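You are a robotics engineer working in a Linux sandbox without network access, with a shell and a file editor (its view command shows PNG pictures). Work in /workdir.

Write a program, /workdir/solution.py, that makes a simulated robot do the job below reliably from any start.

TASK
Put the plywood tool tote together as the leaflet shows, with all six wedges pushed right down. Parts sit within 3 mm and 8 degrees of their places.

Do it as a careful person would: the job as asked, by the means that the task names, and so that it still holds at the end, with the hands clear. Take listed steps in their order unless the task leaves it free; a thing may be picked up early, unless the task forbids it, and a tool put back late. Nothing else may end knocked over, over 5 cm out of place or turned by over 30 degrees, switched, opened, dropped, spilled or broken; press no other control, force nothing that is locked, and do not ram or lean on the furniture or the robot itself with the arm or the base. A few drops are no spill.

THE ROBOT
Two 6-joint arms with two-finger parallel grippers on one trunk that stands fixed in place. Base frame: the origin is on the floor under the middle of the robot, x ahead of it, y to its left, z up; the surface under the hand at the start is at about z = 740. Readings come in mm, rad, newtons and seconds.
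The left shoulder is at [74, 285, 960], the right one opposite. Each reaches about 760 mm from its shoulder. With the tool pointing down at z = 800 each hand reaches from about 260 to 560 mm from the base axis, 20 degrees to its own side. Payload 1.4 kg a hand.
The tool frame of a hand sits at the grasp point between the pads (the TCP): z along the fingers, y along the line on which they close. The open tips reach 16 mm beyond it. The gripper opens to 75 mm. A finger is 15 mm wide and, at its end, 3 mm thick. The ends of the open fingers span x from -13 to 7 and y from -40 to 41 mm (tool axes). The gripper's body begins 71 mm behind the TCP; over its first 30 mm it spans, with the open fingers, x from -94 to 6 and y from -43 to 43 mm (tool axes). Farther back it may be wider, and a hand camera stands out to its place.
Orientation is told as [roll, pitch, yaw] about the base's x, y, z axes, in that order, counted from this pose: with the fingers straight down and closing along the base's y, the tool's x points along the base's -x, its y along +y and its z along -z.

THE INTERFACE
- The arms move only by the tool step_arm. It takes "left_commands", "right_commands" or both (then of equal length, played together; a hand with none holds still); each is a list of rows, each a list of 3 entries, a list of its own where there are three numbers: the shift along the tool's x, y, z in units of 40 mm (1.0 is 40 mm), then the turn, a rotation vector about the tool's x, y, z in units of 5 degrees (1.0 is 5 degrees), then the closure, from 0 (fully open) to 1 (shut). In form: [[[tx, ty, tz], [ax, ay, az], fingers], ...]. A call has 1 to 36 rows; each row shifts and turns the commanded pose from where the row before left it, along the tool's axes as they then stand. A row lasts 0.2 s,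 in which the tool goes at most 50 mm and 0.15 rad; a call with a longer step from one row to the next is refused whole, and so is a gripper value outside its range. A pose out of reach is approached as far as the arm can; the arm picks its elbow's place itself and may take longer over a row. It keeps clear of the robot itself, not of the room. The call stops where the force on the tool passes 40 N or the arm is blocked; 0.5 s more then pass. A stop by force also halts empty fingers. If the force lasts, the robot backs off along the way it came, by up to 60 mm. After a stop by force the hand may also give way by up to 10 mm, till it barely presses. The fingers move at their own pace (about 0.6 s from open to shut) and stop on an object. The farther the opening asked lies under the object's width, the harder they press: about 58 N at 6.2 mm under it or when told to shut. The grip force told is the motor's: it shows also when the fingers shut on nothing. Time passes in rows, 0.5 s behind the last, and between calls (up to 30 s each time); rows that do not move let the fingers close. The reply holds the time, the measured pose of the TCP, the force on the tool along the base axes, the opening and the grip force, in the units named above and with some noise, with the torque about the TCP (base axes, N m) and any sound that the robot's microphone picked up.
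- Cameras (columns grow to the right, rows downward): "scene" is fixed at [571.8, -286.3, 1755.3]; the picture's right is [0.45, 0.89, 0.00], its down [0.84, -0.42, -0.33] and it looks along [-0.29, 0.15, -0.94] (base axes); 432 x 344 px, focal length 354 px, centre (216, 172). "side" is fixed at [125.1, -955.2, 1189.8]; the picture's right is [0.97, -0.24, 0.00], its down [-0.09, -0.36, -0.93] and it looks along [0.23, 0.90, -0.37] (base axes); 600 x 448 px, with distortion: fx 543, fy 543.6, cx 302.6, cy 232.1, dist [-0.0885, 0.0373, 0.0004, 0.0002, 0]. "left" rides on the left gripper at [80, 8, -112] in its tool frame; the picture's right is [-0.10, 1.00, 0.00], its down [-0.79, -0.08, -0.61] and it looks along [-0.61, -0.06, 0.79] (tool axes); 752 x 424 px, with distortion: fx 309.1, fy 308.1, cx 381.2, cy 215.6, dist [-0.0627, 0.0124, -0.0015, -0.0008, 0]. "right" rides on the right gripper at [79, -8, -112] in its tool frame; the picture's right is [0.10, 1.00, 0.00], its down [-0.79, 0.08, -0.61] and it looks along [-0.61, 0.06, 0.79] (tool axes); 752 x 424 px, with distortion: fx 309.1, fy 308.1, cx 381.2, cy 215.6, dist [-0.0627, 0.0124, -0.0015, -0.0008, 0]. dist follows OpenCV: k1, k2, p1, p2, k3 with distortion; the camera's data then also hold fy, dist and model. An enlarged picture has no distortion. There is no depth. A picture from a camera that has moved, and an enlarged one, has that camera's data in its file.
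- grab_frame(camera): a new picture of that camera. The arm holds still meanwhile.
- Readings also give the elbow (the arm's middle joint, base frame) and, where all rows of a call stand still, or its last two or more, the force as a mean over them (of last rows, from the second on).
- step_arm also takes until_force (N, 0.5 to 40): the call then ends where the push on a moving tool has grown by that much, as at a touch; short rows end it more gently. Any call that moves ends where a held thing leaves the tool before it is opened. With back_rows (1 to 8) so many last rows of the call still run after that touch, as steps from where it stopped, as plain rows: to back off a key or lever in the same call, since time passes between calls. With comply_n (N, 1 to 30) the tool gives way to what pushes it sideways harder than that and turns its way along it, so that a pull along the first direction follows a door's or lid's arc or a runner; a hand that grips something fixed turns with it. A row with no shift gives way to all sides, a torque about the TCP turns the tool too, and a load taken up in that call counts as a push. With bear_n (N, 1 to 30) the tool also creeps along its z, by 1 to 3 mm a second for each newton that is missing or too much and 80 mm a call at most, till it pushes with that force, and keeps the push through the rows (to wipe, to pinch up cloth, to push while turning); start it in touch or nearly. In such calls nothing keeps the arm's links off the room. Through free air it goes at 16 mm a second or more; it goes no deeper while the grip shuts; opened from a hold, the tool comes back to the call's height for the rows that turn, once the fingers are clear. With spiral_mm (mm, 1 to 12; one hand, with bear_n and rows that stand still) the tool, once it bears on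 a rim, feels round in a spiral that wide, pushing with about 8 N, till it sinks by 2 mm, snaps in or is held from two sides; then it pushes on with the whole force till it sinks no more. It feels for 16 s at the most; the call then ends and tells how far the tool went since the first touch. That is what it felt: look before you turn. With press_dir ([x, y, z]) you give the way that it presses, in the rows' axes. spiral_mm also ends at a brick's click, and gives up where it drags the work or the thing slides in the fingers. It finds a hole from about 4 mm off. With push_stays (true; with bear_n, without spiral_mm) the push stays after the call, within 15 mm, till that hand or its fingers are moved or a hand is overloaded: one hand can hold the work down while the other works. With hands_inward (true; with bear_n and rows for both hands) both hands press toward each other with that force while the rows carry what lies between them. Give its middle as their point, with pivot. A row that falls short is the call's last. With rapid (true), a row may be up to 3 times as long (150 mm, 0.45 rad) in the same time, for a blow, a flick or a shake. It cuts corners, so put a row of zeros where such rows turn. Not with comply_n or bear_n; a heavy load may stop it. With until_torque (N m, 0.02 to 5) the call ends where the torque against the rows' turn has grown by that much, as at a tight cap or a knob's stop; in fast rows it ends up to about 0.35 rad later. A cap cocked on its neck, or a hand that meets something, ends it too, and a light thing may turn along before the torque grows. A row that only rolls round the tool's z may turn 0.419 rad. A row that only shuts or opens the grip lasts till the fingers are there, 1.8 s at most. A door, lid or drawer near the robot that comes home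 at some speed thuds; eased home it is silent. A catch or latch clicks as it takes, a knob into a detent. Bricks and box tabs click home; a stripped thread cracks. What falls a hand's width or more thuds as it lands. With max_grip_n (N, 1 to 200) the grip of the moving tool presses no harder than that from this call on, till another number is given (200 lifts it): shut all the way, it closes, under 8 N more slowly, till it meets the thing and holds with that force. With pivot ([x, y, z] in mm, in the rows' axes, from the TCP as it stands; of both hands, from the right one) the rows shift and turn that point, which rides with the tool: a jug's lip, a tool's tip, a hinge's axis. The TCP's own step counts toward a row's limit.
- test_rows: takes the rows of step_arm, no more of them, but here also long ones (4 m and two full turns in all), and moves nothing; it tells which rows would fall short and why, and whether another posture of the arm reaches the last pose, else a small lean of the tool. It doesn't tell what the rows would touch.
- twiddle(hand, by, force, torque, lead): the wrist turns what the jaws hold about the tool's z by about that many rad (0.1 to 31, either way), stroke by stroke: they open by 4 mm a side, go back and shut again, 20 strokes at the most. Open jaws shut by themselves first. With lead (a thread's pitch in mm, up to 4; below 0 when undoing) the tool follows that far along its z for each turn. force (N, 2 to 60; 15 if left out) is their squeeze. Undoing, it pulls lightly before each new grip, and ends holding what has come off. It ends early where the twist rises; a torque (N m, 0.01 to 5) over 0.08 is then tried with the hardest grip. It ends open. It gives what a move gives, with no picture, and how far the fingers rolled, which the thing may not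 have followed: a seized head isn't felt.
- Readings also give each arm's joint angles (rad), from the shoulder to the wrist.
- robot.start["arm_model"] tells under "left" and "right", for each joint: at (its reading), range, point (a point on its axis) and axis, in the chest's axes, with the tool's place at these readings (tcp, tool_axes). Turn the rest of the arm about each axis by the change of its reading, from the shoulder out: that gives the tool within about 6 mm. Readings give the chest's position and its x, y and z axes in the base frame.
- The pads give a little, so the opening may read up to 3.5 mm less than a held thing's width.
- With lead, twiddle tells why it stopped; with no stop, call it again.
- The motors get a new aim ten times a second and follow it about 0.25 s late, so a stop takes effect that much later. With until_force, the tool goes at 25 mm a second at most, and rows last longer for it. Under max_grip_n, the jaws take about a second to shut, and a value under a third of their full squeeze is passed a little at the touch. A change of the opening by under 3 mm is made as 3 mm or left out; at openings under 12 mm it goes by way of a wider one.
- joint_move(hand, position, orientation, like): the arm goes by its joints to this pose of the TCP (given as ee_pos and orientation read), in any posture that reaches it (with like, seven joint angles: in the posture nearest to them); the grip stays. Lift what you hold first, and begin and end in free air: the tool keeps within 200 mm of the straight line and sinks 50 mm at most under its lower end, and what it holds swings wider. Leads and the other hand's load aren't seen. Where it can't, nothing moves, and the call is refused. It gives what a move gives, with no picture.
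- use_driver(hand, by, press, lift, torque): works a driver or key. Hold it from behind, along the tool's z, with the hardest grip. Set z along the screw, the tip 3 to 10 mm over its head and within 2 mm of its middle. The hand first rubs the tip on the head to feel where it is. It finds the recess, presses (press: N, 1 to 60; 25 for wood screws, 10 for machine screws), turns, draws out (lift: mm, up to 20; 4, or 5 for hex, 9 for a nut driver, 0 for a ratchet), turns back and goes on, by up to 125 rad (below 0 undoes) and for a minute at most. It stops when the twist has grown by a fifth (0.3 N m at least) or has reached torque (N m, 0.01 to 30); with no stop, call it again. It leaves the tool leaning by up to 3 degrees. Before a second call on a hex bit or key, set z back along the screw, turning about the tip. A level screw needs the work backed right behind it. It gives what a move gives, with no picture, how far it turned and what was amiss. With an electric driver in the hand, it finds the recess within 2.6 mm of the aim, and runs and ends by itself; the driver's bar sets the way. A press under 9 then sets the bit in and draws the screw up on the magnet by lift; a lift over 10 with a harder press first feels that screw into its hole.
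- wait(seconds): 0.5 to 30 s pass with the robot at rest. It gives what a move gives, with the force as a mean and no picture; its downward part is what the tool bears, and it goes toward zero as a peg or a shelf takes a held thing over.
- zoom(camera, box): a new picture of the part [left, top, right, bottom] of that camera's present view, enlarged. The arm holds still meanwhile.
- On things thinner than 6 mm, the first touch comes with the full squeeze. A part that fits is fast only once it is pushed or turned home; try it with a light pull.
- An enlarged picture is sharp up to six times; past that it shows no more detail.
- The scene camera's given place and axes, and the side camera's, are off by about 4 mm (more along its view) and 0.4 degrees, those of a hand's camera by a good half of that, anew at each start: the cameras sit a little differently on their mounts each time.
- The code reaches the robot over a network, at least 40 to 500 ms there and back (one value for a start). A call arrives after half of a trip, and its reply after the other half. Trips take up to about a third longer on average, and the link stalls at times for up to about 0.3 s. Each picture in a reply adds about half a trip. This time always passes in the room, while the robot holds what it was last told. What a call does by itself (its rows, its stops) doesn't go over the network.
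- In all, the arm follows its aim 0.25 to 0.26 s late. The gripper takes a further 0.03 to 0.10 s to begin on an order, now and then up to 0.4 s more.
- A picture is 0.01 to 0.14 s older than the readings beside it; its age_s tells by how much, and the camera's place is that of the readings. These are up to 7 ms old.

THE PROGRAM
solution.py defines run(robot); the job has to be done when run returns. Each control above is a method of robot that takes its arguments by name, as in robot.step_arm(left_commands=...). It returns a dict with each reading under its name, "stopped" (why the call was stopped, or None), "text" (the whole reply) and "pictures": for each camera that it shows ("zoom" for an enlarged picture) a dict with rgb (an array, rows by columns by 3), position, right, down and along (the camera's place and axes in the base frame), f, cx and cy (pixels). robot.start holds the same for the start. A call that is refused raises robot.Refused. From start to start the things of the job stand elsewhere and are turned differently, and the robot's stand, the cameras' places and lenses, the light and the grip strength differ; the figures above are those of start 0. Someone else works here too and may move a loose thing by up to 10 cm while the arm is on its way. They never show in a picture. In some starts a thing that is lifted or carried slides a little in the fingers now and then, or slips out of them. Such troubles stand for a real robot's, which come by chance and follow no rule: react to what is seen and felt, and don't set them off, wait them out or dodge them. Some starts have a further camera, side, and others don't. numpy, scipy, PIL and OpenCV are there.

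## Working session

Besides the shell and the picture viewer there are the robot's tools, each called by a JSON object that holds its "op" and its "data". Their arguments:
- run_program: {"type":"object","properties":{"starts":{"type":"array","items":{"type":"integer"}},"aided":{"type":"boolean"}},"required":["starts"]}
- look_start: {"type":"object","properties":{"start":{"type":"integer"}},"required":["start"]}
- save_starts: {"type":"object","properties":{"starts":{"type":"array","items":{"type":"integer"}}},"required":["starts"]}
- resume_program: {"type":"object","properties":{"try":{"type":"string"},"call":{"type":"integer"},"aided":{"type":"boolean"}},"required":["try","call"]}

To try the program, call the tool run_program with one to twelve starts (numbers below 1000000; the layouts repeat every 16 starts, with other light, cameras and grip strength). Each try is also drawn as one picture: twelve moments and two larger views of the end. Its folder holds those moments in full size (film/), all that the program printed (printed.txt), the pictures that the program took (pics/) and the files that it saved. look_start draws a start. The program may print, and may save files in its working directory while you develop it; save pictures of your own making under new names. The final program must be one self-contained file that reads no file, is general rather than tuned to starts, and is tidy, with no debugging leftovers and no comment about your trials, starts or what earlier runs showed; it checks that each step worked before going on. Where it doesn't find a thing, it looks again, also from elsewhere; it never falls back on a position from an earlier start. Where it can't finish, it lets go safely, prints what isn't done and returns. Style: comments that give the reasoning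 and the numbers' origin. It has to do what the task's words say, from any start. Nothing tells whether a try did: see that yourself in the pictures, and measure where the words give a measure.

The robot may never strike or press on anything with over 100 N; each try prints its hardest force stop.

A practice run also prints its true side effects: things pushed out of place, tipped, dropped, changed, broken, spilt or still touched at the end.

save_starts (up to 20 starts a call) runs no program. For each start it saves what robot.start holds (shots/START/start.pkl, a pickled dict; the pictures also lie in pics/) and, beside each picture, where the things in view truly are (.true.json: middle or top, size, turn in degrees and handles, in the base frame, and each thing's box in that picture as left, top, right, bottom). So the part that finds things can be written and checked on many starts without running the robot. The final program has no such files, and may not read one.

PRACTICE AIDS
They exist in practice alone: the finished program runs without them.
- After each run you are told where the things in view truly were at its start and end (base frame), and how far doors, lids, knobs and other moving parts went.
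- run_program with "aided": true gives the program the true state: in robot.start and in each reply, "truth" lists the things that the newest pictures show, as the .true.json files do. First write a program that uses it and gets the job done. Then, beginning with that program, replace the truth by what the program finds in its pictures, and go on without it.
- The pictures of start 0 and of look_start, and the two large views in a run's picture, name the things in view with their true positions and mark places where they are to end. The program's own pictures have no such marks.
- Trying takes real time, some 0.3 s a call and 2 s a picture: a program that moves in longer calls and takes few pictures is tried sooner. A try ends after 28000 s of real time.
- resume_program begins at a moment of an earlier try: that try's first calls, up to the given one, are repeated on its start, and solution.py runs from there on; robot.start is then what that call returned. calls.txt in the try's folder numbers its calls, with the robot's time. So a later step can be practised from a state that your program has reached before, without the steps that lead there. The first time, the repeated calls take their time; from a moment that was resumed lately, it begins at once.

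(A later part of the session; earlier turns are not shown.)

```bash
cd /workdir; cat dev/cfg.py; cat dev/stub.py | head -120; wc -l runs/048_start324/calls.txt; sed -n 1,330p runs/048_start324/calls.txt | cut -c1-110 | awk '{printf "%s | ", $0; if (NR%3==0) print ""}' | head -120
```

```text
OV='keep'
TROUBLES=5
DROP={}
import os
os.environ['OPENBLAS_NUM_THREADS']=os.environ['OMP_NUM_THREADS']='1'
import sys; sys.path.insert(0,'/workdir/dev')
import drive
def run(robot): drive.run(robot)
642 runs/048_start324/calls.txt
1 4.3 s step_arm | 2 8.4 s step_arm | 3 8.6 s grab_frame | 
4 9.1 s zoom | 5 9.5 s zoom | 6 10.1 s zoom | 
7 10.7 s zoom | 8 11.2 s zoom | 9 12.7 s zoom | 
10 12.9 s zoom | 11 13.4 s zoom | 12 13.9 s zoom | 
13 14.3 s zoom | 14 14.8 s zoom | 15 19.1 s step_arm | 
16 19.3 s grab_frame | 17 19.9 s zoom | 18 20.5 s zoom | 
19 25.6 s step_arm | 20 25.8 s grab_frame | 21 31.8 s step_arm | 
22 36.7 s step_arm | 23 36.9 s grab_frame | 24 37.2 s zoom | 
25 39.8 s step_arm | 26 40.0 s zoom | 27 42.8 s step_arm | 
28 42.9 s zoom | 29 44.2 s step_arm | 30 46.3 s step_arm | 
31 46.5 s zoom | 32 49.9 s step_arm | 33 50.0 s grab_frame | 
34 50.3 s zoom | 35 52.4 s step_arm | 36 52.6 s grab_frame | 
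37 52.9 s zoom | 38 56.1 s step_arm | 39 56.3 s zoom | 
40 59.0 s step_arm | 41 59.2 s zoom | 42 61.7 s step_arm | 
43 61.9 s zoom | 44 64.0 s step_arm | 45 64.2 s zoom | 
46 65.5 s step_arm | 47 66.6 s step_arm | 48 68.3 s step_arm | 
49 68.5 s zoom | 50 73.5 s step_arm | 51 78.0 s step_arm | 
52 78.1 s grab_frame | 53 78.4 s zoom | 54 78.8 s zoom | 
55 79.2 s zoom | 56 79.6 s zoom | 57 79.9 s zoom | 
58 88.8 s step_arm | 59 89.0 s grab_frame | 60 89.3 s zoom | 
61 91.8 s step_arm | 62 92.0 s zoom | 63 94.7 s step_arm | 
64 94.9 s zoom | 65 97.4 s step_arm | 66 99.7 s step_arm | 
67 99.9 s zoom | 68 101.2 s step_arm | 69 103.3 s step_arm | 
70 103.5 s zoom | 71 107.5 s step_arm | 72 107.6 s grab_frame | 
73 107.9 s zoom | 74 109.9 s step_arm | 75 110.1 s grab_frame | 
76 110.4 s zoom | 77 113.6 s step_arm | 78 113.8 s zoom | 
79 116.6 s step_arm | 80 116.8 s zoom | 81 119.3 s step_arm | 
82 119.5 s zoom | 83 120.9 s step_arm | 84 122.0 s step_arm | 
85 123.7 s step_arm | 86 123.9 s zoom | 87 128.4 s step_arm | 
88 129.8 s step_arm | 89 135.7 s step_arm | 90 135.8 s grab_frame | 
91 136.1 s zoom | 92 138.6 s step_arm | 93 138.8 s zoom | 
94 141.5 s step_arm | 95 141.6 s zoom | 96 142.9 s step_arm | 
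97 145.0 s step_arm | 98 145.2 s zoom | 99 148.8 s step_arm | 
100 149.0 s grab_frame | 101 149.3 s zoom | 102 151.2 s step_arm | 
103 151.4 s grab_frame | 104 151.7 s zoom | 105 154.7 s step_arm | 
106 157.0 s step_arm | 107 157.1 s zoom | 108 159.7 s step_arm | 
109 159.8 s zoom | 110 162.3 s step_arm | 111 162.5 s zoom | 
112 163.8 s step_arm | 113 164.9 s step_arm | 114 166.6 s step_arm | 
115 166.8 s zoom | 116 170.5 s step_arm | 117 175.6 s step_arm | 
118 175.8 s grab_frame | 119 176.1 s zoom | 120 176.4 s zoom | 
121 176.8 s zoom | 122 177.1 s zoom | 123 177.4 s zoom | 
124 177.8 s zoom | 125 178.1 s grab_frame | 126 183.2 s step_arm | 
127 183.4 s grab_frame | 128 183.8 s zoom | 129 190.7 s step_arm | 
130 190.8 s grab_frame | 131 191.1 s zoom | 132 193.6 s step_arm | 
133 193.8 s zoom | 134 196.7 s step_arm | 135 196.8 s zoom | 
136 198.1 s step_arm | 137 200.2 s step_arm | 138 200.4 s zoom | 
139 204.4 s step_arm | 140 204.6 s grab_frame | 141 204.9 s zoom | 
142 206.6 s step_arm | 143 206.7 s grab_frame | 144 207.0 s zoom | 
145 209.8 s step_arm | 146 212.1 s step_arm | 147 212.3 s zoom | 
148 214.8 s step_arm | 149 215.1 s zoom | 150 217.6 s step_arm | 
151 217.8 s zoom | 152 220.3 s step_arm | 153 220.5 s zoom | 
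154 221.8 s step_arm | 155 222.9 s step_arm | 156 224.6 s step_arm | 
157 224.8 s zoom | 158 227.6 s step_arm | 159 227.8 s grab_frame | 
160 230.2 s step_arm | 161 230.4 s grab_frame | 162 233.3 s step_arm | 
163 233.5 s grab_frame | 164 234.9 s step_arm | 165 237.2 s step_arm | 
166 238.3 s step_arm | 167 239.4 s step_arm | 168 241.1 s step_arm | 
169 248.2 s step_arm | 170 253.1 s step_arm | 171 253.3 s grab_frame | 
172 253.6 s zoom | 173 254.0 s zoom | 174 254.3 s zoom | 
175 254.7 s zoom | 176 255.0 s zoom | 177 264.6 s step_arm | 
178 264.9 s grab_frame | 179 267.3 s step_arm | 180 267.5 s grab_frame | 
181 270.5 s step_arm | 182 272.8 s step_arm | 183 275.0 s step_arm | 
184 275.2 s grab_frame | 185 277.8 s step_arm | 186 277.9 s grab_frame | 
187 279.3 s step_arm | 188 281.4 s step_arm | 189 281.6 s grab_frame | 
190 287.4 s step_arm | 191 287.6 s grab_frame | 192 289.4 s step_arm | 
193 289.6 s grab_frame | 194 292.3 s step_arm | 195 292.5 s grab_frame | 
196 293.8 s step_arm | 197 294.9 s step_arm | 198 296.6 s step_arm | 
199 296.7 s grab_frame | 200 299.2 s step_arm | 201 303.6 s step_arm | 
202 303.8 s grab_frame | 203 306.1 s step_arm | 204 306.2 s grab_frame | 
205 309.9 s step_arm | 206 310.1 s grab_frame | 207 311.4 s step_arm | 
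208 313.5 s step_arm | 209 313.6 s grab_frame | 210 317.4 s step_arm | 
211 317.6 s grab_frame | 212 319.5 s step_arm | 213 322.3 s step_arm | 
214 326.4 s step_arm | 215 326.6 s grab_frame | 216 328.8 s step_arm | 
217 330.4 s step_arm | 218 330.6 s grab_frame | 219 330.9 s zoom | 
220 333.9 s step_arm | 221 334.1 s grab_frame | 222 334.4 s zoom | 
223 336.5 s step_arm | 224 338.2 s step_arm | 225 340.9 s step_arm | 
226 341.1 s grab_frame | 227 341.4 s zoom | 228 344.2 s step_arm | 
229 344.4 s grab_frame | 230 344.6 s zoom | 231 346.2 s step_arm | 
232 347.3 s step_arm | 233 349.8 s step_arm | 234 350.0 s grab_frame | 
235 350.2 s zoom | 236 351.9 s step_arm | 237 353.6 s step_arm | 
238 357.0 s step_arm | 239 357.2 s grab_frame | 240 359.6 s step_arm | 
241 359.8 s grab_frame | 242 363.6 s step_arm | 243 363.8 s grab_frame | 
244 365.1 s step_arm | 245 367.2 s step_arm | 246 367.4 s grab_frame | 
247 370.9 s step_arm | 248 371.1 s grab_frame | 249 375.0 s step_arm | 
250 375.2 s grab_frame | 251 375.5 s zoom | 252 380.4 s step_arm | 
253 382.4 s step_arm | 254 383.4 s joint_move | 255 387.0 s step_arm | 
256 387.2 s grab_frame | 257 387.5 s zoom | 258 392.1 s step_arm | 
259 394.8 s step_arm | 260 398.5 s step_arm | 261 398.7 s grab_frame | 
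262 399.1 s zoom | 263 399.4 s zoom | 264 399.8 s zoom | 
265 400.2 s zoom | 266 400.8 s zoom | 267 401.1 s zoom | 
268 406.6 s step_arm | 269 406.8 s grab_frame | 270 409.0 s step_arm | 
271 409.2 s grab_frame | 272 412.1 s step_arm | 273 414.4 s step_arm | 
274 414.6 s grab_frame | 275 415.8 s step_arm | 276 418.3 s step_arm | 
277 419.4 s step_arm | 278 420.5 s step_arm | 279 422.2 s step_arm | 
280 427.3 s step_arm | 281 427.5 s grab_frame | 282 427.8 s zoom | 
283 428.1 s zoom | 284 428.5 s zoom | 285 428.8 s zoom | 
286 429.1 s zoom | 287 432.2 s step_arm | 288 433.1 s joint_move | 
289 439.4 s step_arm | 290 439.5 s grab_frame | 291 439.8 s zoom | 
292 444.7 s step_arm | 293 447.2 s step_arm | 294 450.7 s step_arm | 
295 450.9 s grab_frame | 296 451.2 s zoom | 297 451.6 s zoom | 
298 452.1 s zoom | 299 452.4 s zoom | 300 452.7 s zoom | 
301 454.6 s step_arm | 302 454.8 s grab_frame | 303 463.6 s step_arm | 
304 464.7 s step_arm | 305 464.9 s grab_frame | 306 465.1 s zoom | 
307 472.1 s step_arm | 308 473.8 s step_arm | 309 474.7 s joint_move | 
310 480.3 s step_arm | 311 480.5 s grab_frame | 312 480.8 s zoom | 
313 487.5 s step_arm | 314 489.2 s step_arm | 315 492.7 s step_arm | 
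316 492.9 s grab_frame | 317 493.1 s zoom | 318 493.5 s zoom | 
319 493.9 s zoom | 320 494.2 s zoom | 321 494.6 s zoom | 
322 496.5 s step_arm | 323 496.7 s grab_frame | 324 505.3 s step_arm | 
325 506.4 s step_arm | 326 506.6 s grab_frame | 327 506.9 s zoom | 
328 513.8 s step_arm | 329 515.5 s step_arm | 330 519.1 s step_arm | 
```

```bash
cd /workdir; cat src/i_plan.py
```

```text
# ---------------------------------------------------------------------------
# Choosing a hand and a grasp
# ---------------------------------------------------------------------------

# T is the hand in the part's frame and width the part's between the pads; come and span are the same
# before the fingers shut. They come and go wider than the part by gape. Depth is the way from where
# the fingertips first pass the part.
GRASP = np.dtype([("T", float, (4, 4)), ("width", float), ("come", float, (4, 4)), ("span", float),
                  ("gape", float), ("depth", float), ("cost", float)])


def pinches(shape, tips, axis, width, leans, cost, down=-Z, gape=16.0):
    """Grasps that close along axis with the fingertips at one of the tips, turned about that axis
    by leans (degrees) from the direction down. Those are left out where the part is in the hand's way."""
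    grasps = []
    for tip, lean, y in itertools.product(np.array(tips, float), leans, (axis, -axis)):
        z = rot(axis * lean * DEG) @ down
        backs = np.arange(160.0)
        depth = backs[shape.distance(tip - np.outer(backs, z)) < 5].max()
        T = pose(tip - FINGERTIP * z, np.c_[cross(y, z), y, z])
        grasps.append((T, width, T, width, gape, depth, cost(tip, lean)))
    grasps = np.array(grasps, GRASP)
    centres, radii = hand_balls(width + 2.0, len(grasps))
    room = shape.distance(carried(grasps["T"], centres).reshape(-1, 3)).reshape(len(grasps), -1) - 1.2 * radii
    return grasps[room.min(1) > 0.5]


def bar_grasps(axis, width, down, depth, rolls):
    """Far out the hand can only point outward, so it may come rolled round the bar. The shutting
    pads roll the bar flat, unless they come within some 13 degrees of its diagonal."""
    flat = pinches(BAR, [x * X + depth * down for x in (-124, 124)], axis, width, range(-60, 61, 10),
                   lambda tip, lean: abs(lean) / 100 + 0.2 - depth / 30, down)
    grasps, rolls = np.tile(flat, len(rolls)), np.repeat(rolls, len(flat)) * DEG
    grasps["come"][:, :3] = Rotation.from_rotvec(np.outer(rolls, X)).as_matrix() @ grasps["T"][:, :3]
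    grasps["span"] = width * np.cos(rolls) + (36 - width) * np.abs(np.sin(rolls))
    grasps["cost"] += 2 * np.abs(rolls)
    return grasps


def edge_grasps(shape, xs, z, axis, width, gape):
    return np.concatenate([pinches(shape, [(x, 2 * s, z) for x in xs], axis, width, range(-50, 51, 10),
                                   lambda tip, lean: abs(lean) / 60 + abs(tip[0]) / 150 + 3 / gape, s * Y, gape)
                           for s in (1, -1)])


def face_grasps(shape):
    """Pinches of a panel's two faces from any side, 10 to 40 mm in from its edge."""
    grid = np.array([(x, 0, z) for x in np.arange(-100, 101, 20) for z in np.arange(13, 150, 28)], float)
    grasps = pinches(shape, grid[shape.distance(grid) < -4], Y, 9, range(0, 360, 30),
                     lambda tip, lean: 0.5 + norm(tip - shape.middle) / 50)
    return grasps[(grasps["depth"] > 15) & (grasps["depth"] < 45)]


def backed(hands, way):
    """Hand poses drawn back along the fingers."""
    hands = hands.copy()
    hands[..., :3, 3] -= np.asarray(way)[..., None] * hands[..., :3, 2]
    return hands


def upright(tip, lean):
    return tip[2] / 60 + abs(tip[0]) / 60 + abs(lean) / 100


# The fingertips touch first, so they are put near the line of the push that seats the part.
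GRASPS = {
    FLOOR: pinches(FLOOR, [(x, y, 24) for x in (-131, 131) for y in (-TENON_Y, TENON_Y)], Y, 26, range(-60, 61, 10),
                   lambda tip, lean: abs(lean) / 100),
    END: pinches(END, [(0, 0, z) for z in (70, 85, 100)], Y, 9, range(-50, 51, 10), upright),
    # Far out the hand has to lean out of a side's plane; it then holds the tooth between the two upper slots.
    SIDE: np.concatenate([
        pinches(SIDE, [(x, 0, z) for x in (-60, 0, 60) for z in (22, 32)], Y, 9, range(-60, 61, 10), upright),
        pinches(SIDE, [(0, 0, 39)], X, 56.6, range(-55, 56, 5), lambda tip, lean: 1.2 + abs(lean) / 50, gape=5.5)]),
    DIVIDER: pinches(DIVIDER, [(0, 0, 22), (0, 0, 32)], Y, 9, range(-60, 61, 10), upright),
    BAR: np.concatenate([bar_grasps(Y, 20, -Z, 6, [0, -13, 13, -26, 26]), bar_grasps(Y, 20, -Z, 1, [0]),
                         bar_grasps(Z, 16, Y, 6, [-22, -30, -38]), bar_grasps(Z, 16, -Y, 6, [22, 30, 38])]),
    WEDGE: np.concatenate(
        [pinches(WEDGE, [(x, 0, z) for x in (-3, 0, 3) for z in (10, 16)], Y, 16, range(-100, 101, 5),
                 lambda tip, lean: tip[2] / 30 + abs(tip[0]) / 10),
         pinches(WEDGE, [(0, y, z) for y in (-3, 0, 3) for z in (10, 16)], X, 12, range(-130, 131, 5),
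                 lambda tip, lean: tip[2] / 30 + abs(tip[1]) / 10)] +
        # One that lies close to something may have to be taken by either end of its head.
        [pinches(WEDGE, [(0, 0, 3), (0, 0, 23)], axis, width, [s * a for s in (1, -1) for a in range(70, 131, 10)],
                 lambda tip, lean: 1.2) for axis, width in ((Y, 16), (X, 12))])}
# A fallen part is taken wherever it can be, and then passed to the other hand. If it lies flat that is by its
# edges, 2.5 mm over the table; where it is too wide for that, a finger goes into a slot or a mortise.
SPARE_GRASPS = {
    END: np.concatenate([face_grasps(END), edge_grasps(END, (-30, 30), 11.6, Z, 23.2, 8),
                         edge_grasps(END, (-70.25, 70.25), 80, X, 19.5, 5.5)]),
    SIDE: np.concatenate([face_grasps(SIDE), edge_grasps(SIDE, (-75, -55, 0, 55, 75), 27, Z, 54, 16),
                          edge_grasps(SIDE, [0], 43, X, 56.6, 5.5),
                          edge_grasps(SIDE, (-115.25, 115.25), 11, X, 11.5, 5.5)]),
    DIVIDER: np.concatenate([face_grasps(DIVIDER), edge_grasps(DIVIDER, (-40, 40), 27, Z, 54, 16),
                             edge_grasps(DIVIDER, (-66.25, 66.25), 11, X, 11.5, 5.5)]),
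    BAR: np.concatenate([edge_grasps(BAR, (-80, 0, 80), 0, Z, 16, 16),
                         pinches(BAR, [(x, 0, -4) for x in (-80, 0, 80)], Y, 20, range(-50, 51, 10),
                                 lambda tip, lean: abs(lean) / 60)])}
HOVER = 35.0    # how far from the part they wait for the first look

# For each kind of seat: the part's points that have to meet their openings, the mm left to go
# at each such meeting, and the newtons that push it home, try after try.
JOINTS = {"end": ([(-TENON_Y, 0, 30), (TENON_Y, 0, 30)], [38], (5, 7, 8)),
          "wedge": ([(0, 0, -SHANK)], [SHANK], (12, 18, 26)),
          "side": ([(-END_X, 0, 0), (END_X, 0, 0)], [54, 27], (4, 8, 14)),
          "divider": ([(-SIDE_Y, 0, 0), (SIDE_Y, 0, 0)], [54, 27], (4, 8, 14)),
          "bar": ([(138, 0, 0)], [247, 38], (0, 0, 0, 0, 0)),
          "block": ([(0, 0, -SHANK)], [SHANK], (2, 5)),
          "holder": ([(-30, 0, 0), (30, 0, 0)], [16], (2, 5)),
          "rest": ([(-70, 0, 0), (70, 0, 0)], [0], (1.5,)),
          "table": ([(0, 0, 0)], [0], (1.5,))}
# A part may go in askew, which gains the arm 4 mm of reach a degree, and be let go before it
# binds. The height that it turns about; then degrees of tilt and of yaw, and the mm left to go.
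WEDGE_ASKEW = (-5, [(tilt, yaw, min(abs(tilt) + 1.3 * abs(yaw), 14) * (abs(tilt) > 3 or yaw != 0))
                    for tilt in (-3, 0, 3, 6, 9, 12) for yaw in (0, -4, 4, -8, 8)])
ASKEW = {"wedge": WEDGE_ASKEW, "block": WEDGE_ASKEW, "bar": (0, [(0, 0, 0), (2, 0, 0), (4, 0, 0)]),
         "rest": (0, [(0, 0, 0), (0, 0, 4)] + [(s * tilt, 0, tilt / 8) for tilt in (13, 26, 35) for s in (1, -1)])}
# What the ends sweep as they go on, with room for the hands, in the floor's frame.
BUILDING_ROOM = Shape([box(-182, 182, -96, 96, -100, 250)])


class Seat:
    """Where a part belongs on a body, and the straight way (in that body's axes) by which it gets there."""

    def __init__(self, kind, shape, on, local, way=-Z, left=0.0, cost=0.0):
        self.kind, self.shape, self.on, self.local, self.way = kind, shape, on, local, way
        keys, self.gates, self.pushes = JOINTS[kind]
        self.keys = np.array(keys, float) * (np.sign(local[:3, 0] @ way) if kind == "bar" else 1)
        self.depth, self.left, self.cost = self.gates[0], left, cost
        self.part, self.tries = None, 0

    def is_done(self):
        """Whether the part is right in and, if it is the bar, hasn't slid by over 2 mm since."""
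        return self.part is not None and self.part.home is not None and abs((self.part.home - self.local)[0, 3]) < 2.3

    def aside(self):
        """Where a part waits beside its way in: an end clear of the table, a wedge clear of the end."""
        outward = np.sign(self.local[0, 3]) * self.on.T[:3, 0]
        return 8.0 * Z * (self.kind == "end") + 6 * outward * (self.kind == "wedge")

    def facing(self, part):
        """The seat, straight, for the part the way round that it is."""
        return max(self.ways()[:2], key=lambda way: np.trace(way.at()[:3, :3].T @ part.T[:3, :3]))

    def direction(self):
        return self.on.T[:3, :3] @ self.way

    def at(self, short=0.0):
        return shifted(self.on.T @ self.local, -short * self.direction())

    def ways(self):
        """The seat with the part either way round, straight first and then ever more askew."""
        height, options = ASKEW.get(self.kind, (0, [(0, 0, 0)]))
        outward = np.sign(self.on.T[0, 1]) * X      # turning about this swings the part's foot away from the robot
        ways = []
        for tilt, yaw, left in options:
            turn = (outward * tilt + Z * yaw) * DEG
            T = twisted(self.local, np.r_[0, 0, 0, turn], apply(self.local, height * Z))
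            cost = self.cost + abs(tilt) / (5 if self.depth else 20) + abs(yaw) / 4 + 0.5 * bool(left)
            way = rot(turn) @ self.way if self.depth else self.way
            ways += [Seat(self.kind, self.shape, self.on, T @ half, way, left, cost) for half in (np.eye(4), HALF_TURN)]
        return sorted(ways, key=lambda way: way.cost)


class Planner(Survey):
    def leeway(self, arm, q, opening):
        """How much nearer to the trunk the robot would let the hand go. It goes by its
        readings, and test_rows has it keep 5 to 12 mm off."""
        centres, radii = hand_balls(opening, len(q))
        return clearance(carried(forward(q, arm.foot)[0], centres), radii, [self.trunk], table=False).min(1) - 9

    def strain(self, arm, hands, opening, bodies, allow):
        """How ill each hand pose suits the arm: near 0 with room all round, infinite where it doesn't fit.
        The margins that are asked for shrink as allow goes from 0 to 1."""
        cost = np.full(len(hands), np.inf)
        q = arm.reach(hands)
        left = spare(q) / DEG
        able = left > 5 - 4 * allow
        if able.any():
            centres, radii = arm.balls(q[able], opening[able], load=False)
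            # The fingertips are placed by sight; farther from them, errors of angle add up.
            need = np.minimum(1.2 + 0.06 * norm(centres - carried(hands[able], FINGERTIP * Z[None]), axis=2), 14)
            room = (clearance(centres, radii, [body for body in bodies if body is not self.trunk]) - need).min(1)
            # The trunk's place among the things is only as good as the scene camera's, to some 10 mm, and
            # the robot doesn't run into itself; so room that seems to be lacking there counts for less.
            by_trunk = (clearance(centres, radii, [self.trunk], table=False) - need).min(1)
            for mm, share in ((by_trunk, 1 / 6), (self.leeway(arm, q[able], opening[able]), 1 / 3)):
                room = np.minimum(room, np.maximum(mm, share * mm))
            cramped = np.where(room > -2.5 * allow, np.exp(-np.maximum(room, -3) / 4), np.inf)
            cost[able] = cramped + 1.5 * np.exp(-(left[able] - 5) / 10)
        return cost

    def rate(self, arm, stages, bodies, allow=0.0):
        """The worst strain over the stages, each hand poses and openings."""
        worst = np.zeros(len(stages[0][0]))
        for hands, opening in stages:
            k = np.isfinite(worst)
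            if k.any():
                costs = self.strain(arm, hands[k], np.broadcast_to(opening, len(k))[k], bodies, allow)
                worst[k] = np.maximum(worst[k], costs)
        return worst

    def downward(self, count, lean):
        """Random hand poses at the origin, with the fingers within so many degrees of straight down."""
        hands = np.tile(np.eye(4), (count, 1, 1))
        angles = self.random.uniform((-180, 180 - lean, -180), 180, (count, 3))
        hands[:, :3, :3] = Rotation.from_euler("ZYZ", angles, degrees=True).as_matrix()
        return hands

    def is_blind(self, arm, hands, point, bodies):
        """At which of the hand poses the bodies hide the point from the hand's camera."""
        return ~unhidden(point, (hands @ arm.camera.local)[:, :3, 3], bodies)

    def rate_taking(self, arm, part, grasps, allow=0.0):
        hands, wide = part.T @ grasps["come"], grasps["span"] + grasps["gape"]
        stages = [(backed(hands, share * (grasps["depth"] + HOVER)), wide) for share in (0, 1, 0.33, 0.67)]
        stages += [(shifted(hands, up * Z), grasps["width"]) for up in (15, 30)]
        bodies = self.obstacles(arm, [part], other=False)
        costs = self.rate(arm, stages, bodies, allow)
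        if part.shape is WEDGE:     # it is small enough to be hidden altogether
            head = apply(part.T, 16 * Z) + 4 * Z
            costs += sum(2.5 * self.is_blind(arm, poses, head, bodies) for poses, _ in stages[:2])
        return costs

    def rate_seating(self, arm, part, way, grasps, allow=0.0):
        hands = way.at(way.left) @ grasps["T"]
        stages = [(backed(hands, share * (grasps["depth"] + 15)), grasps["width"] + grasps["gape"])
                  for share in (0, 1, 0.5)]
        stages += [(way.at(short) @ grasps["T"], grasps["width"])
                   for short in np.linspace(way.left, way.depth + 15, 4)[1:]]
        bodies = self.obstacles(arm, [part], other=False)
        costs = self.rate(arm, stages, bodies, allow)
        if way.kind in ("wedge", "block"):
            # The camera should see the tip over its hole; within 20 degrees of the wedge's axis the head hides it.
            over = way.at(SHANK + 6)
            eyes = (grasps["T"] @ arm.camera.local)[:, :3, 3] + SHANK * Z
            costs += 1.5 * self.is_blind(arm, over @ grasps["T"], apply(over, -SHANK * Z), bodies)
            costs += 0.6 * (eyes[:, 2] > np.cos(20 * DEG) * norm(eyes, axis=1))
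        if way.kind in ("end", "bar"):      # these go in from the side, where something may stand
            path = np.array([way.at(short) for short in np.arange(0, way.depth + 30, 8)])
            points = carried(path, part.shape.outline[::3])
            strangers = [body for body in bodies if not body.rides_on(way.on)]
            costs += np.inf if clearance(points, np.zeros(points.shape[1]), strangers, table=False).min() < 0 else 0
        if way.kind == "end":       # held by its very top, it would tip under the push
            costs[grasps["T"][:, 2] @ (0, 0, FINGERTIP, 1) > 112] = np.inf
< truncated lines 245-293 >
...at):
        """Whether a wedge holds the end of the tote that the seat is at."""
        return any(wedge.is_done() and wedge.local[0, 3] * seat.local[0, 3] > 0 for wedge in self.steps[1])

    def spare_parts(self, shape):
        return [part for part in self.of(shape) if not any(seat.part is part for step in self.steps for seat in step)]

    def open_seats(self):
        """What is left of the first step that isn't done."""
        for step in self.steps:
            todo = [seat for seat in step if not seat.is_done()]
            if len(todo) > (step[0].kind == "bar"):
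                return todo
        return []

    def rest_seats(self):
        """Places to lay the bar down: on the table, or on its rest."""
        places = [Body("table", None, T) for T in self.clearings(BAR, LIES[BAR][:1])[:25]]
        seats = [Seat("rest", BAR, place, np.eye(4), cost=self.brink(place.T)) for place in places]
        return seats + [Seat("rest", BAR, self.rest, pose(27 * Z))]

    def table_seats(self, lies):
        return [Seat("table", WEDGE, Body("table"), T, cost=self.brink(T)) for T in self.clearings(WEDGE, lies)[:90]]

    def brink(self, T):
        """A cost for a place near the table's edge, over which a part that slips out might roll."""
        return np.clip((90 - np.abs(T[:2, 3] - self.table_top).min()) / 40, 0, 2)

    def clearings(self, shape, lies):
        """Poses on the table that are well away from all else and from the tote to come."""
        low, high = self.table_top
        places = self.random.uniform((*low, -np.pi), (600, high[1], np.pi), (int(25 * shape.radius), 3))
        poses = np.array([pose((x, y, TABLE + height), rot(Z * yaw) @ R)
                          for (x, y, yaw), (R, height) in zip(places, itertools.cycle(lies))])
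        points = carried(poses, shape.outline[::3])
        bodies = self.things + [self.trunk, Body("", BUILDING_ROOM, self.floor.T)]
        room = clearance(points, np.zeros(points.shape[1]), bodies, table=False).min(1)
        return poses[(room > 25) & ((points[..., :2] > low) & (points[..., :2] < high)).all((1, 2))]

    def places_to_lay(self, shape):
        """Lists of places where a part can be put down and taken anew, the safer ones first."""
        if shape is WEDGE:
            return [self.hole_seats(), self.table_seats(WEDGE_LIES[:1]), self.table_seats(WEDGE_LIES[1:])]
        if shape is BAR:
            return [self.rest_seats()]
        return [[Seat("holder", shape, holder, pose((along * (shape.high[0] - 48), y, 9)))      # still on both ribs
                 for holder, y, along in itertools.product(self.of(HOLDER), HOLDER_SLOTS.values(), (0, -1, 1))
                 if not any(panel.parent is holder and abs(panel.local[1, 3] - y) < 20 for panel in self.things)]]

    def plan_among(self, things, *arguments):
        """The plans that there would be if these things stood on the bench."""
        now, self.things = self.things, things
        try:
            return self.plan(*arguments)
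        finally:
            self.things = now

    def by_way_of(self, parts, stops, seats, allow, things):
        """The first of two moves that bring a part to one of the seats, with a change of grip at one of the stops."""
        moves, tried = [], set()
        for (part, stop), plan in sorted(self.plan(parts, stops, allow).items(), key=lambda item: item[1][0]):
            if stop not in tried and len(moves) < 4 and len(tried) < 30:
                tried.add(stop)
                others = [thing for thing in things if thing is not part]
                onward = self.plan_among(others, [Body(part.name, part.shape, stop.at())], seats, allow)
                moves += [(plan[0] + min(o[0] for o in onward.values()), (part, stop) + plan)] if onward else []
        return min(moves, key=lambda move: move[0])[1] if moves else None

    def meeting(self, arm, part, lie, seats):
        """Where the arm, with the part at that pose in its hand, can pass it to the other hand in a grip
        that suits one of the seats: the arm's angles, the other's grasp and the seat. Or None."""
        other, grasps = arm.other, GRASPS[part.shape]
        seating = np.array([np.min([self.rate_seating(other, part, way, grasps) for way in seat.ways()], 0)
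                            for seat in seats])
        able = np.isfinite(seating.min(0))
        grasps, seating = grasps[able], seating[:, able]

        def costs():
            hands, wide = arm.hand.T @ lie @ grasps["come"], grasps["span"] + grasps["gape"]
            stages = [(hands, wide), (backed(hands, grasps["depth"] + HOVER), wide), (shifted(hands, 30 * Z), wide)]
            rated = self.rate(other, stages, self.obstacles(other, [part], other=False))
            rated += seating.min(0) + grasps["cost"]
            giver = arm.bodies + [Body("", body.shape, shifted(body.T, -50 * arm.hand.T[:3, 2]))
                                  for body in (arm.hand, arm.stalk)]
            for (poses, _), least in zip(stages, (12, 25)):
                k = np.isfinite(rated)
                if k.any():
                    room = clearance(*other.balls(other.reach(poses[k]), wide[k]), giver, 40, table=False).min(1)
                    rated[k] += np.where(room > least, np.exp((least - room) / 8), np.inf)
            return rated + self.shunning(other, hands)

        # Over the table, between the shoulders, and so high that the part clears the tote whichever way it hangs.
        near = self.table_top[0, 0]
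        middles = self.random.uniform((near + 60, -100, TABLE + 280), (near + 220, 100, TABLE + 380), (3000, 3))
        poses = np.tile(np.eye(4), (len(middles), 1, 1))
        poses[:, :3, :3] = Rotation.from_quat(self.random.normal(size=(len(middles), 4))).as_matrix()
        poses[:, :3, 3] = middles - poses[:, :3, :3] @ part.shape.middle
        options = arm.reach(poses @ inv(lie))
        bodies = self.obstacles(arm, [part], other=False)
        q = self.best_of(arm, options[spare(options) > 15 * DEG], lambda qs: self.room(arm, qs, bodies) > 25,
                         lambda: costs().min(), 100) if able.any() else None
        if q is None:
            return None
        arm.show(q)
        k = costs().argmin()
        arm.show(arm.q, arm.aim - arm.q)
        return q, grasps[k], seats[seating[:, k].argmin()]

    def passing_move(self, parts, seats, allow):
        """A move that takes a part only to pass it on; it has no way into the seat."""
        grasps = np.concatenate([GRASPS[parts[0].shape], SPARE_GRASPS[parts[0].shape]])
        for part, arm in itertools.product(parts, self.arms):
            costs = self.rate_taking(arm, part, grasps, allow) + self.shunning(arm, part.T @ grasps["come"])
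            costs += grasps["cost"]
            for k in np.argsort(costs + self.random.uniform(0, 1, len(costs)))[:6]:     # the chance gives them variety
                meeting = costs[k] < np.inf and self.meeting(arm, part, inv(grasps["T"][k]), seats)
                if meeting:
                    return part, meeting[2], costs[k], arm, grasps[k], None
        return None

    def tidying_move(self, allow):
        """Loose wedges go into their block first: there they are out of the ends' way,
        can't be knocked over, and stand as the seats want them."""
        wedges = [w for w in self.spare_parts(WEDGE) if w.parent is not self.block and w is not self.waiting]
        holes = self.hole_seats()
        plans = self.plan(wedges, holes, allow)
        if plans:
            key = min(plans, key=lambda k: plans[k][0])
            return key + plans[key]
        # One that lies badly is laid down at a better angle, from where it goes into a hole or at least onto its tip.
        return wedges and (self.by_way_of(wedges, self.table_seats(WEDGE_LIES), holes, allow, self.things) or
                           self.by_way_of(wedges, self.table_seats(WEDGE_LIES[1:]),
                                          self.table_seats(WEDGE_LIES[:1])[:30], allow, self.things))

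    def floor_costs(self, poses):
        """How ill each pose of the floor suits the work. By the ratings of the seats, the hands do best where it lies
        square to the robot, near its middle and some 400 mm out; and the fingers need 18 mm beside a wedge."""
        x, y = poses[:, :2, 3].T
        costs = np.maximum((385 - x) / 25, (x - 430) / 70).clip(0) ** 2 + (y / 110) ** 2
        costs += (poses[:, 0, 0] / (6 * DEG)) ** 2
        for thing in self.things:
            if not any(thing.rides_on(body) for body in (self.floor, self.arms[0].hand, self.arms[1].hand)):
                points = carried(inv(poses) @ thing.T, thing.shape.outline[::2])
                room = BUILDING_ROOM.distance(points.reshape(-1, 3)).reshape(len(poses), -1).min(1)
                costs += np.minimum((18 * (thing.shape is WEDGE) - room).clip(0) / 14, 3) ** 2
        return costs

    def sliding_move(self, gain):
        """Arm, handle, grasp and the floor's new pose, if sliding the tote lowers the floor's cost by gain.
        It is drawn by a tenon or a wedged end; an end without a wedge would stay behind if it were pulled."""
        now, tote = self.floor.T, self.group(self.floor)
        ways = self.random.uniform(-0.1, 1.1, (1500, 6)) * difference(flat_pose(400, 0, TABLE, np.pi / 2), now) * FLAT
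        ways[:, :2] += self.random.normal(0, 15, (len(ways), 2))
        costs = self.floor_costs(np.array([twisted(now, way) for way in ways])) + (norm(ways[:, :3], axis=1) / 150) ** 2
        costs[norm(ways * (1, 1, 0, 0, 0, 140), axis=1) < 12] = np.inf      # so little is lost in the joints' give
        handles = [self.floor]
        for seat in self.steps[0]:
            if self.is_wedged(seat):
                handles += [seat.part] if seat.part else []
            elif seat.part:
                costs[ways[:, :3] @ seat.direction() > 1] = np.inf
        outline = np.vstack([apply(body.T, body.shape.outline[::2]) for body in tote])
        # Ever smaller gains are tried, as the best may be out of reach.
        for k in np.argsort(costs)[[0, 3, 8, 20, 45, 90, 180, 360]]:
            if costs[k] > self.floor_costs(now[None])[0] - gain:
                break
            moves = np.array([twisted(now, ways[k] * share) for share in np.linspace(0, 1, 7)]) @ inv(now)
            others = self.obstacles(self.arms[0], tote, other=False)
            room = clearance(carried(moves, outline), np.zeros(len(outline)), others, table=False).min(1)
            best = self.best_handle(handles, moves[3::3], tote) if room.min() > min(room[0] - 1, 8) else (np.inf,)
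            if best[0] < 5:
                say("SLIDE", ways[k][:2].round(), round(ways[k][5] / DEG), "cost", self.floor_costs(now[None]).round(1), costs[k].round(1), best[1].side, best[2].name, round(best[0], 1))
                return *best[1:], moves[-1] @ now
        return None

    def best_handle(self, handles, moves, drawn):
        """Cost, arm, handle and grasp with which the drawn things are best taken through the moves."""
        options = []
        for arm, part in itertools.product([arm for arm in self.arms if not arm.held], handles):
            grasps = np.concatenate([GRASPS[BAR], SPARE_GRASPS[BAR]]) if part is self.bar else GRASPS[part.shape].copy()
            grasps["come"], grasps["span"] = grasps["T"], grasps["width"]       # a built-in part can't roll
            hands, wide = part.T @ grasps["T"], grasps["width"] + grasps["gape"]
            stages = [(backed(move @ hands, back), wide) for move in moves for back in (0, grasps["depth"] + 15)]
            rated = (self.rate_taking(arm, part, grasps, 0.3) + grasps["cost"] + self.shunning(arm, hands) +
                     self.rate(arm, stages, self.obstacles(arm, drawn, other=False), 0.3))
            options.append((rated.min(), arm, part, grasps[rated.argmin()]))
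        return min(options, key=lambda option: option[0], default=(np.inf,))

    def clearing_move(self, allow):
        """The bar is moved while it can be reached, if the tote will hide it."""
        if any(seat.part for seat in self.steps[0]):
            return None
        later = [Body("", seat.shape, seat.local, seat.on) for step in self.steps[:4] for seat in step]
        later += [thing for thing in self.things if thing.shape not in (END, SIDE, DIVIDER)]
        if not self.plan_among(later, [self.bar], self.steps[4], allow):
            return self.by_way_of([self.bar], self.rest_seats(), self.steps[4], allow, later)
        return None

    def fallen_panels(self):
        return [thing for thing in self.things if thing.shape in HOLDER_SLOTS and thing.parent is None]

    def building_move(self, allow):
        todo = self.open_seats()
        parts = self.spare_parts(todo[0].shape)
        # A fallen panel comes first, as it may lie on the tote or on other parts.
        parts = [part for part in parts if part in self.fallen_panels()] or parts
        plans = self.plan(parts, todo, allow)
        # A change of grip comes first if without it a seat would get no part, or a part that is needed no seat.
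        bare = [seat for seat in todo if not any((part, seat) in plans for part in parts)]
        idle = [part for part in parts if not any((part, seat) in plans for seat in todo)]
        if not plans or (len(parts) == len(todo) and (bare or idle)):
            move, places = None, self.places_to_lay(todo[0].shape)
            for stops in places:
                move = move or self.by_way_of(idle or parts, stops, bare or todo, allow, self.things)
            if todo[0].shape is not WEDGE:      # a wedge is too small for two hands
                move = move or self.passing_move(idle or parts, bare or todo, allow)
                lying = [part for part in parts if part.T[2, 2] < 0.7]
                move = move or (self.passing_move(lying, places[0], allow) if lying else None)
            self.waiting = move and move[0]
            if move or not plans:
                return move
        if len(parts) < len(todo):
            key = min(plans, key=lambda k: plans[k][0])
        else:
            # Of the best way to share the parts out, the hardest move comes first, while there is most room;
            # but each end gets a wedge before either gets its second.
            shares = min(itertools.permutations(parts, len(todo)),
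                         key=lambda share: sum(plans.get(key, (20,))[0] for key in zip(share, todo)))
            key = max((key for key in zip(shares, todo) if key in plans),
                      key=lambda k: (k[1] in self.steps[1] and not self.is_wedged(k[1]), plans[k][0]))
        return key + plans[key]

    def first_move(self, *kinds):
        """Part, seat, cost, arm, grasp and way, or None. Narrower margins are taken only where
        the full ones give nothing."""
        return next(filter(None, (kind(allow) for kind, allow in itertools.product(kinds, (0.0, 0.6)))), None)
```

```bash
cd /workdir; sed -i 's/TROUBLES=5/TROUBLES=7/' dev/cfg.py; cp dev/stub.py solution.py; sed -n 240,296p src/i_plan.py
```

```text
            points = carried(path, part.shape.outline[::3])
            strangers = [body for body in bodies if not body.rides_on(way.on)]
            costs += np.inf if clearance(points, np.zeros(points.shape[1]), strangers, table=False).min() < 0 else 0
        if way.kind == "end":       # held by its very top, it would tip under the push
            costs[grasps["T"][:, 2] @ (0, 0, FINGERTIP, 1) > 112] = np.inf
        if way.kind == "bar":       # it is pushed from its rear end, and in a grip in which it can't roll
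            costs[(grasps["T"][:, 0, 3] * way.keys[0, 0] > 0) | (grasps["span"] > grasps["width"] + 3.5)] = np.inf
        return 1.5 * costs + way.cost

    def shunning(self, arm, hands):
        """A cost for hand poses within some 50 mm and 20 degrees of one at which a move has failed."""
        costs = np.zeros(len(hands))
        for T in arm.failures:
            squared_angle = 3 - (hands[:, :3, :3] * T[:3, :3]).sum((1, 2))
            distance = norm(hands[:, :3, 3] - T[:3, 3], axis=1)
            costs += 2.5 * np.exp(-(distance / 50) ** 2 - squared_angle / (20 * DEG) ** 2)
        return costs

    def plan(self, parts, seats, allow=0.0):
        """For each part and seat that one grip can join: cost, arm, grasp, and the way into the seat."""
        if not parts or not seats:
            return {}
        plans, grasps = {}, GRASPS[seats[0].shape]
        takings = [np.array([self.rate_taking(arm, part, grasps, allow) + self.shunning(arm, part.T @ grasps["come"])
                             for part in parts]) + grasps["cost"] for arm in self.arms]
        for seat in seats:
            for way in seat.ways():
                for arm, taking in zip(self.arms, takings):
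                    # Grasps that can't better any plan so far are not rated.
                    best = np.array([plans.get((part, seat), (np.inf,))[0] for part in parts])
                    able = (taking + way.cost + 0.5 < np.minimum(best, best.min() + 3)[:, None]).any(0)
                    if able.any():
                        costs = (taking[:, able] + self.rate_seating(arm, parts[0], way, grasps[able], allow) +
                                 self.shunning(arm, way.at() @ grasps["T"][able]))
                        for part, row, least in zip(parts, costs, best):
                            if row.min() < least:
                                plans[part, seat] = (row.min(), arm, grasps[able][row.argmin()], way)
        return plans

    def hole_seats(self):
        return [Seat("block", WEDGE, self.block, inv(self.block.T) @ T) for T in self.free_holes()]

    def seats(self):
        """The leaflet's steps 2 to 7; within a step the order is free, and the bar may go in from either end."""
        floor, across = self.floor, rot(Z * np.pi / 2)
        return [[Seat("end", END, floor, pose((s * END_X, 0, 0), across), -s * X) for s in (1, -1)],
                [Seat("wedge", WEDGE, floor, pose((s * HOLE_X, t * TENON_Y, DECK_Z)))
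                 for s in (1, -1) for t in (1, -1)],
                [Seat("side", SIDE, floor, pose((0, s * SIDE_Y, DECK_Z))) for s in (-1, 1)],
                [Seat("divider", DIVIDER, floor, pose((s * DIVIDER_X, 0, DECK_Z), across)) for s in (1, -1)],
                [Seat("bar", BAR, floor, pose((0, 0, WINDOW_Z)), s * X) for s in (1, -1)],
                [Seat("wedge", WEDGE, self.bar, pose((s * HOLE_X, 0, 8))) for s in (1, -1)]]

    def is_wedged(self, seat):
        """Whether a wedge holds the end of the tote that the seat is at."""
        return any(wedge.is_done() and wedge.local[0, 3] * seat.local[0, 3] > 0 for wedge in self.steps[1])
```

{"op": "run_program", "data": {"starts": [324,312]}}

```text
start 324: the program ran to its end; ended at 1541 s after 986 calls; force stops 0; side effects: none; picture: runs/049_start324/film.png
truly, at the start (base frame, mm): tote floor middle [551.0, 44.0, 758.0], turned -85.0 degrees; handle bar middle [688.0, -6.0, 767.0], turned -88.0 degrees; tote end middle [537.0, 385.0, 824.0], turned 0.0 degrees; tote side middle [537.0, 330.0, 776.0], turned 0.0 degrees; tote divider middle [537.0, 275.0, 776.0], turned 0.0 degrees; tote end middle [571.0, -401.0, 824.0], turned 12.0 degrees; tote side middle [560.0, -347.0, 776.0], turned 12.0 degrees; tote divider middle [549.0, -293.0, 776.0], turned 12.0 degrees; wedge middle [451.0, 124.0, 763.0], turned 41.0 degrees; wedge middle [448.0, 28.0, 763.0], turned 16.0 degrees; wedge middle [450.0, -19.0, 763.0], turned -17.0 degrees; wedge middle [418.0, -16.0, 770.0], turned -89.0 degrees; wedge middle [454.0, -90.0, 763.0], turned -28.0 degrees; wedge middle [420.0, -108.0, 770.0], turned -89.0 degrees; wedge block middle [418.0, 7.0, 754.0], turned -89.0 degrees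; left panel holder middle [537.0, 330.0, 752.0], turned -90.0 degrees
truly, at the end (base frame, mm): tote floor middle [525.0, -31.0, 758.0], turned -90.0 degrees; handle bar middle [525.0, -31.0, 866.0], turned -90.0 degrees; tote end middle [525.0, 74.0, 815.0], turned 0.0 degrees; tote side middle [469.0, -31.0, 803.0], turned -90.0 degrees; tote divider middle [525.0, 3.0, 803.0], turned 0.0 degrees; tote end middle [525.0, -135.0, 815.0], turned 0.0 degrees; tote side middle [580.0, -31.0, 803.0], turned 90.0 degrees; tote divider middle [525.0, -65.0, 803.0], turned 0.0 degrees; wedge middle [554.0, 86.0, 778.0], turned 90.0 degrees; wedge middle [524.0, 85.0, 876.0], turned 90.0 degrees; wedge middle [495.0, 85.0, 778.0], turned -90.0 degrees; wedge middle [525.0, -147.0, 876.0], turned -90.0 degrees; wedge middle [556.0, -147.0, 778.0], turned -90.0 degrees; wedge middle [496.0, -147.0, 778.0], turned -90.0 degrees
Hitch: the wedge is not where it should be.
Hitch: the bar drags the tote along.
Hitch: the bar drags the tote along.
The tote is together and all six wedges are down.

start 312: the program ran to its end; ended at 1198 s after 768 calls; force stops 0; side effects: none; picture: runs/049_start312/film.png
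truly, at the start (base frame, mm): tote floor middle [520.0, -188.0, 758.0], turned 77.0 degrees; handle bar middle [651.0, -170.0, 767.0], turned -90.0 degrees; tote end middle [554.0, 271.0, 824.0], turned -9.0 degrees; tote side middle [545.0, 217.0, 776.0], turned -9.0 degrees; tote divider middle [537.0, 162.0, 776.0], turned -9.0 degrees; tote end middle [509.0, -530.0, 824.0], turned -2.0 degrees; tote side middle [511.0, -475.0, 776.0], turned -2.0 degrees; tote divider middle [513.0, -420.0, 776.0], turned -2.0 degrees; wedge middle [426.0, 56.0, 746.0], turned 80.0 degrees; wedge middle [392.0, -44.0, 770.0], turned -92.0 degrees; wedge middle [391.0, -90.0, 770.0], turned -92.0 degrees; wedge middle [389.0, -136.0, 770.0], turned -92.0 degrees; wedge middle [388.0, -182.0, 770.0], turned -92.0 degrees; wedge middle [387.0, -228.0, 770.0], turned -92.0 degrees; wedge block middle [390.0, -113.0, 754.0], turned -92.0 degrees; right panel holder middle [511.0, -475.0, 752.0], turned -92.0 degrees
truly, at the end (base frame, mm): tote floor middle [512.0, -68.0, 758.0], turned 90.0 degrees; handle bar middle [511.0, -67.0, 866.0], turned -91.0 degrees; tote end middle [512.0, 37.0, 815.0], turned 0.0 degrees; tote side middle [456.0, -67.0, 803.0], turned -90.0 degrees; tote divider middle [511.0, -33.0, 803.0], turned 0.0 degrees; tote end middle [511.0, -173.0, 815.0], turned 0.0 degrees; tote side middle [567.0, -68.0, 803.0], turned 90.0 degrees; tote divider middle [511.0, -102.0, 803.0], turned 0.0 degrees; wedge middle [510.0, -183.0, 876.0], turned 89.0 degrees; wedge middle [483.0, 49.0, 778.0], turned -90.0 degrees; wedge middle [543.0, 48.0, 778.0], turned -90.0 degrees; wedge middle [512.0, 49.0, 876.0], turned -91.0 degrees; wedge middle [541.0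, -184.0, 778.0], turned -90.0 degrees; wedge middle [482.0, -184.0, 778.0], turned -90.0 degrees
The tote is together and all six wedges are down.
```

```bash
cd /workdir; cp tmp/solution_047.py solution.py; ls runs/048_start324/pics | grep png | sed -n 110,215p | tr '\n' ' '; echo; cat runs/048_start324/pics/$(ls runs/048_start324/pics | grep json | sed -n 150p)
```

```text
234_right.png 236_right.png 238_right.png 242_right.png 244_right.png 248_left.png 252_right.png 253_zoom.png 255_right.png 256_zoom.png 260_right.png 261_zoom.png 263_right.png 264_zoom.png 269_right.png 270_zoom.png 274_left.png 276_left.png 278_left.png 281_left.png 284_left.png 286_left.png 287_zoom.png 292_left.png 293_zoom.png 298_scene.png 299_zoom.png 300_zoom.png 301_zoom.png 302_zoom.png 303_zoom.png 304_zoom.png 306_right.png 308_right.png 311_right.png 319_scene.png 320_zoom.png 321_zoom.png 322_zoom.png 323_zoom.png 324_zoom.png 328_left.png 329_zoom.png 334_scene.png 335_zoom.png 336_zoom.png 337_zoom.png 338_zoom.png 339_zoom.png 341_left.png 344_left.png 345_zoom.png 351_left.png 352_zoom.png 356_scene.png 357_zoom.png 358_zoom.png 359_zoom.png 360_zoom.png 361_zoom.png 363_left.png 366_left.png 367_zoom.png 372_scene.png 373_zoom.png 374_zoom.png 375_zoom.png 376_zoom.png 377_zoom.png 379_left.png 382_left.png 383_zoom.png 388_scene.png 389_zoom.png 390_zoom.png 391_zoom.png 392_zoom.png 393_zoom.png 395_left.png 398_left.png 399_zoom.png 403_scene.png 404_zoom.png 405_zoom.png 406_zoom.png 407_zoom.png 408_zoom.png 410_left.png 413_left.png 414_zoom.png 418_scene.png 419_zoom.png 420_zoom.png 421_zoom.png 422_zoom.png 423_zoom.png 425_left.png 428_left.png 429_zoom.png 433_scene.png 434_zoom.png 435_zoom.png 436_zoom.png 437_zoom.png 438_zoom.png 440_left.png 
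{"position": [525.6, -111.8, 1818.1], "right": [0.9731, 0.2303, 0.0], "down": [0.2293, -0.9687, -0.095], "along": [-0.0219, 0.0925, -0.9955], "f": 1121.9, "cx": 243.0, "cy": -188.6, "age_s": 0.132}
```

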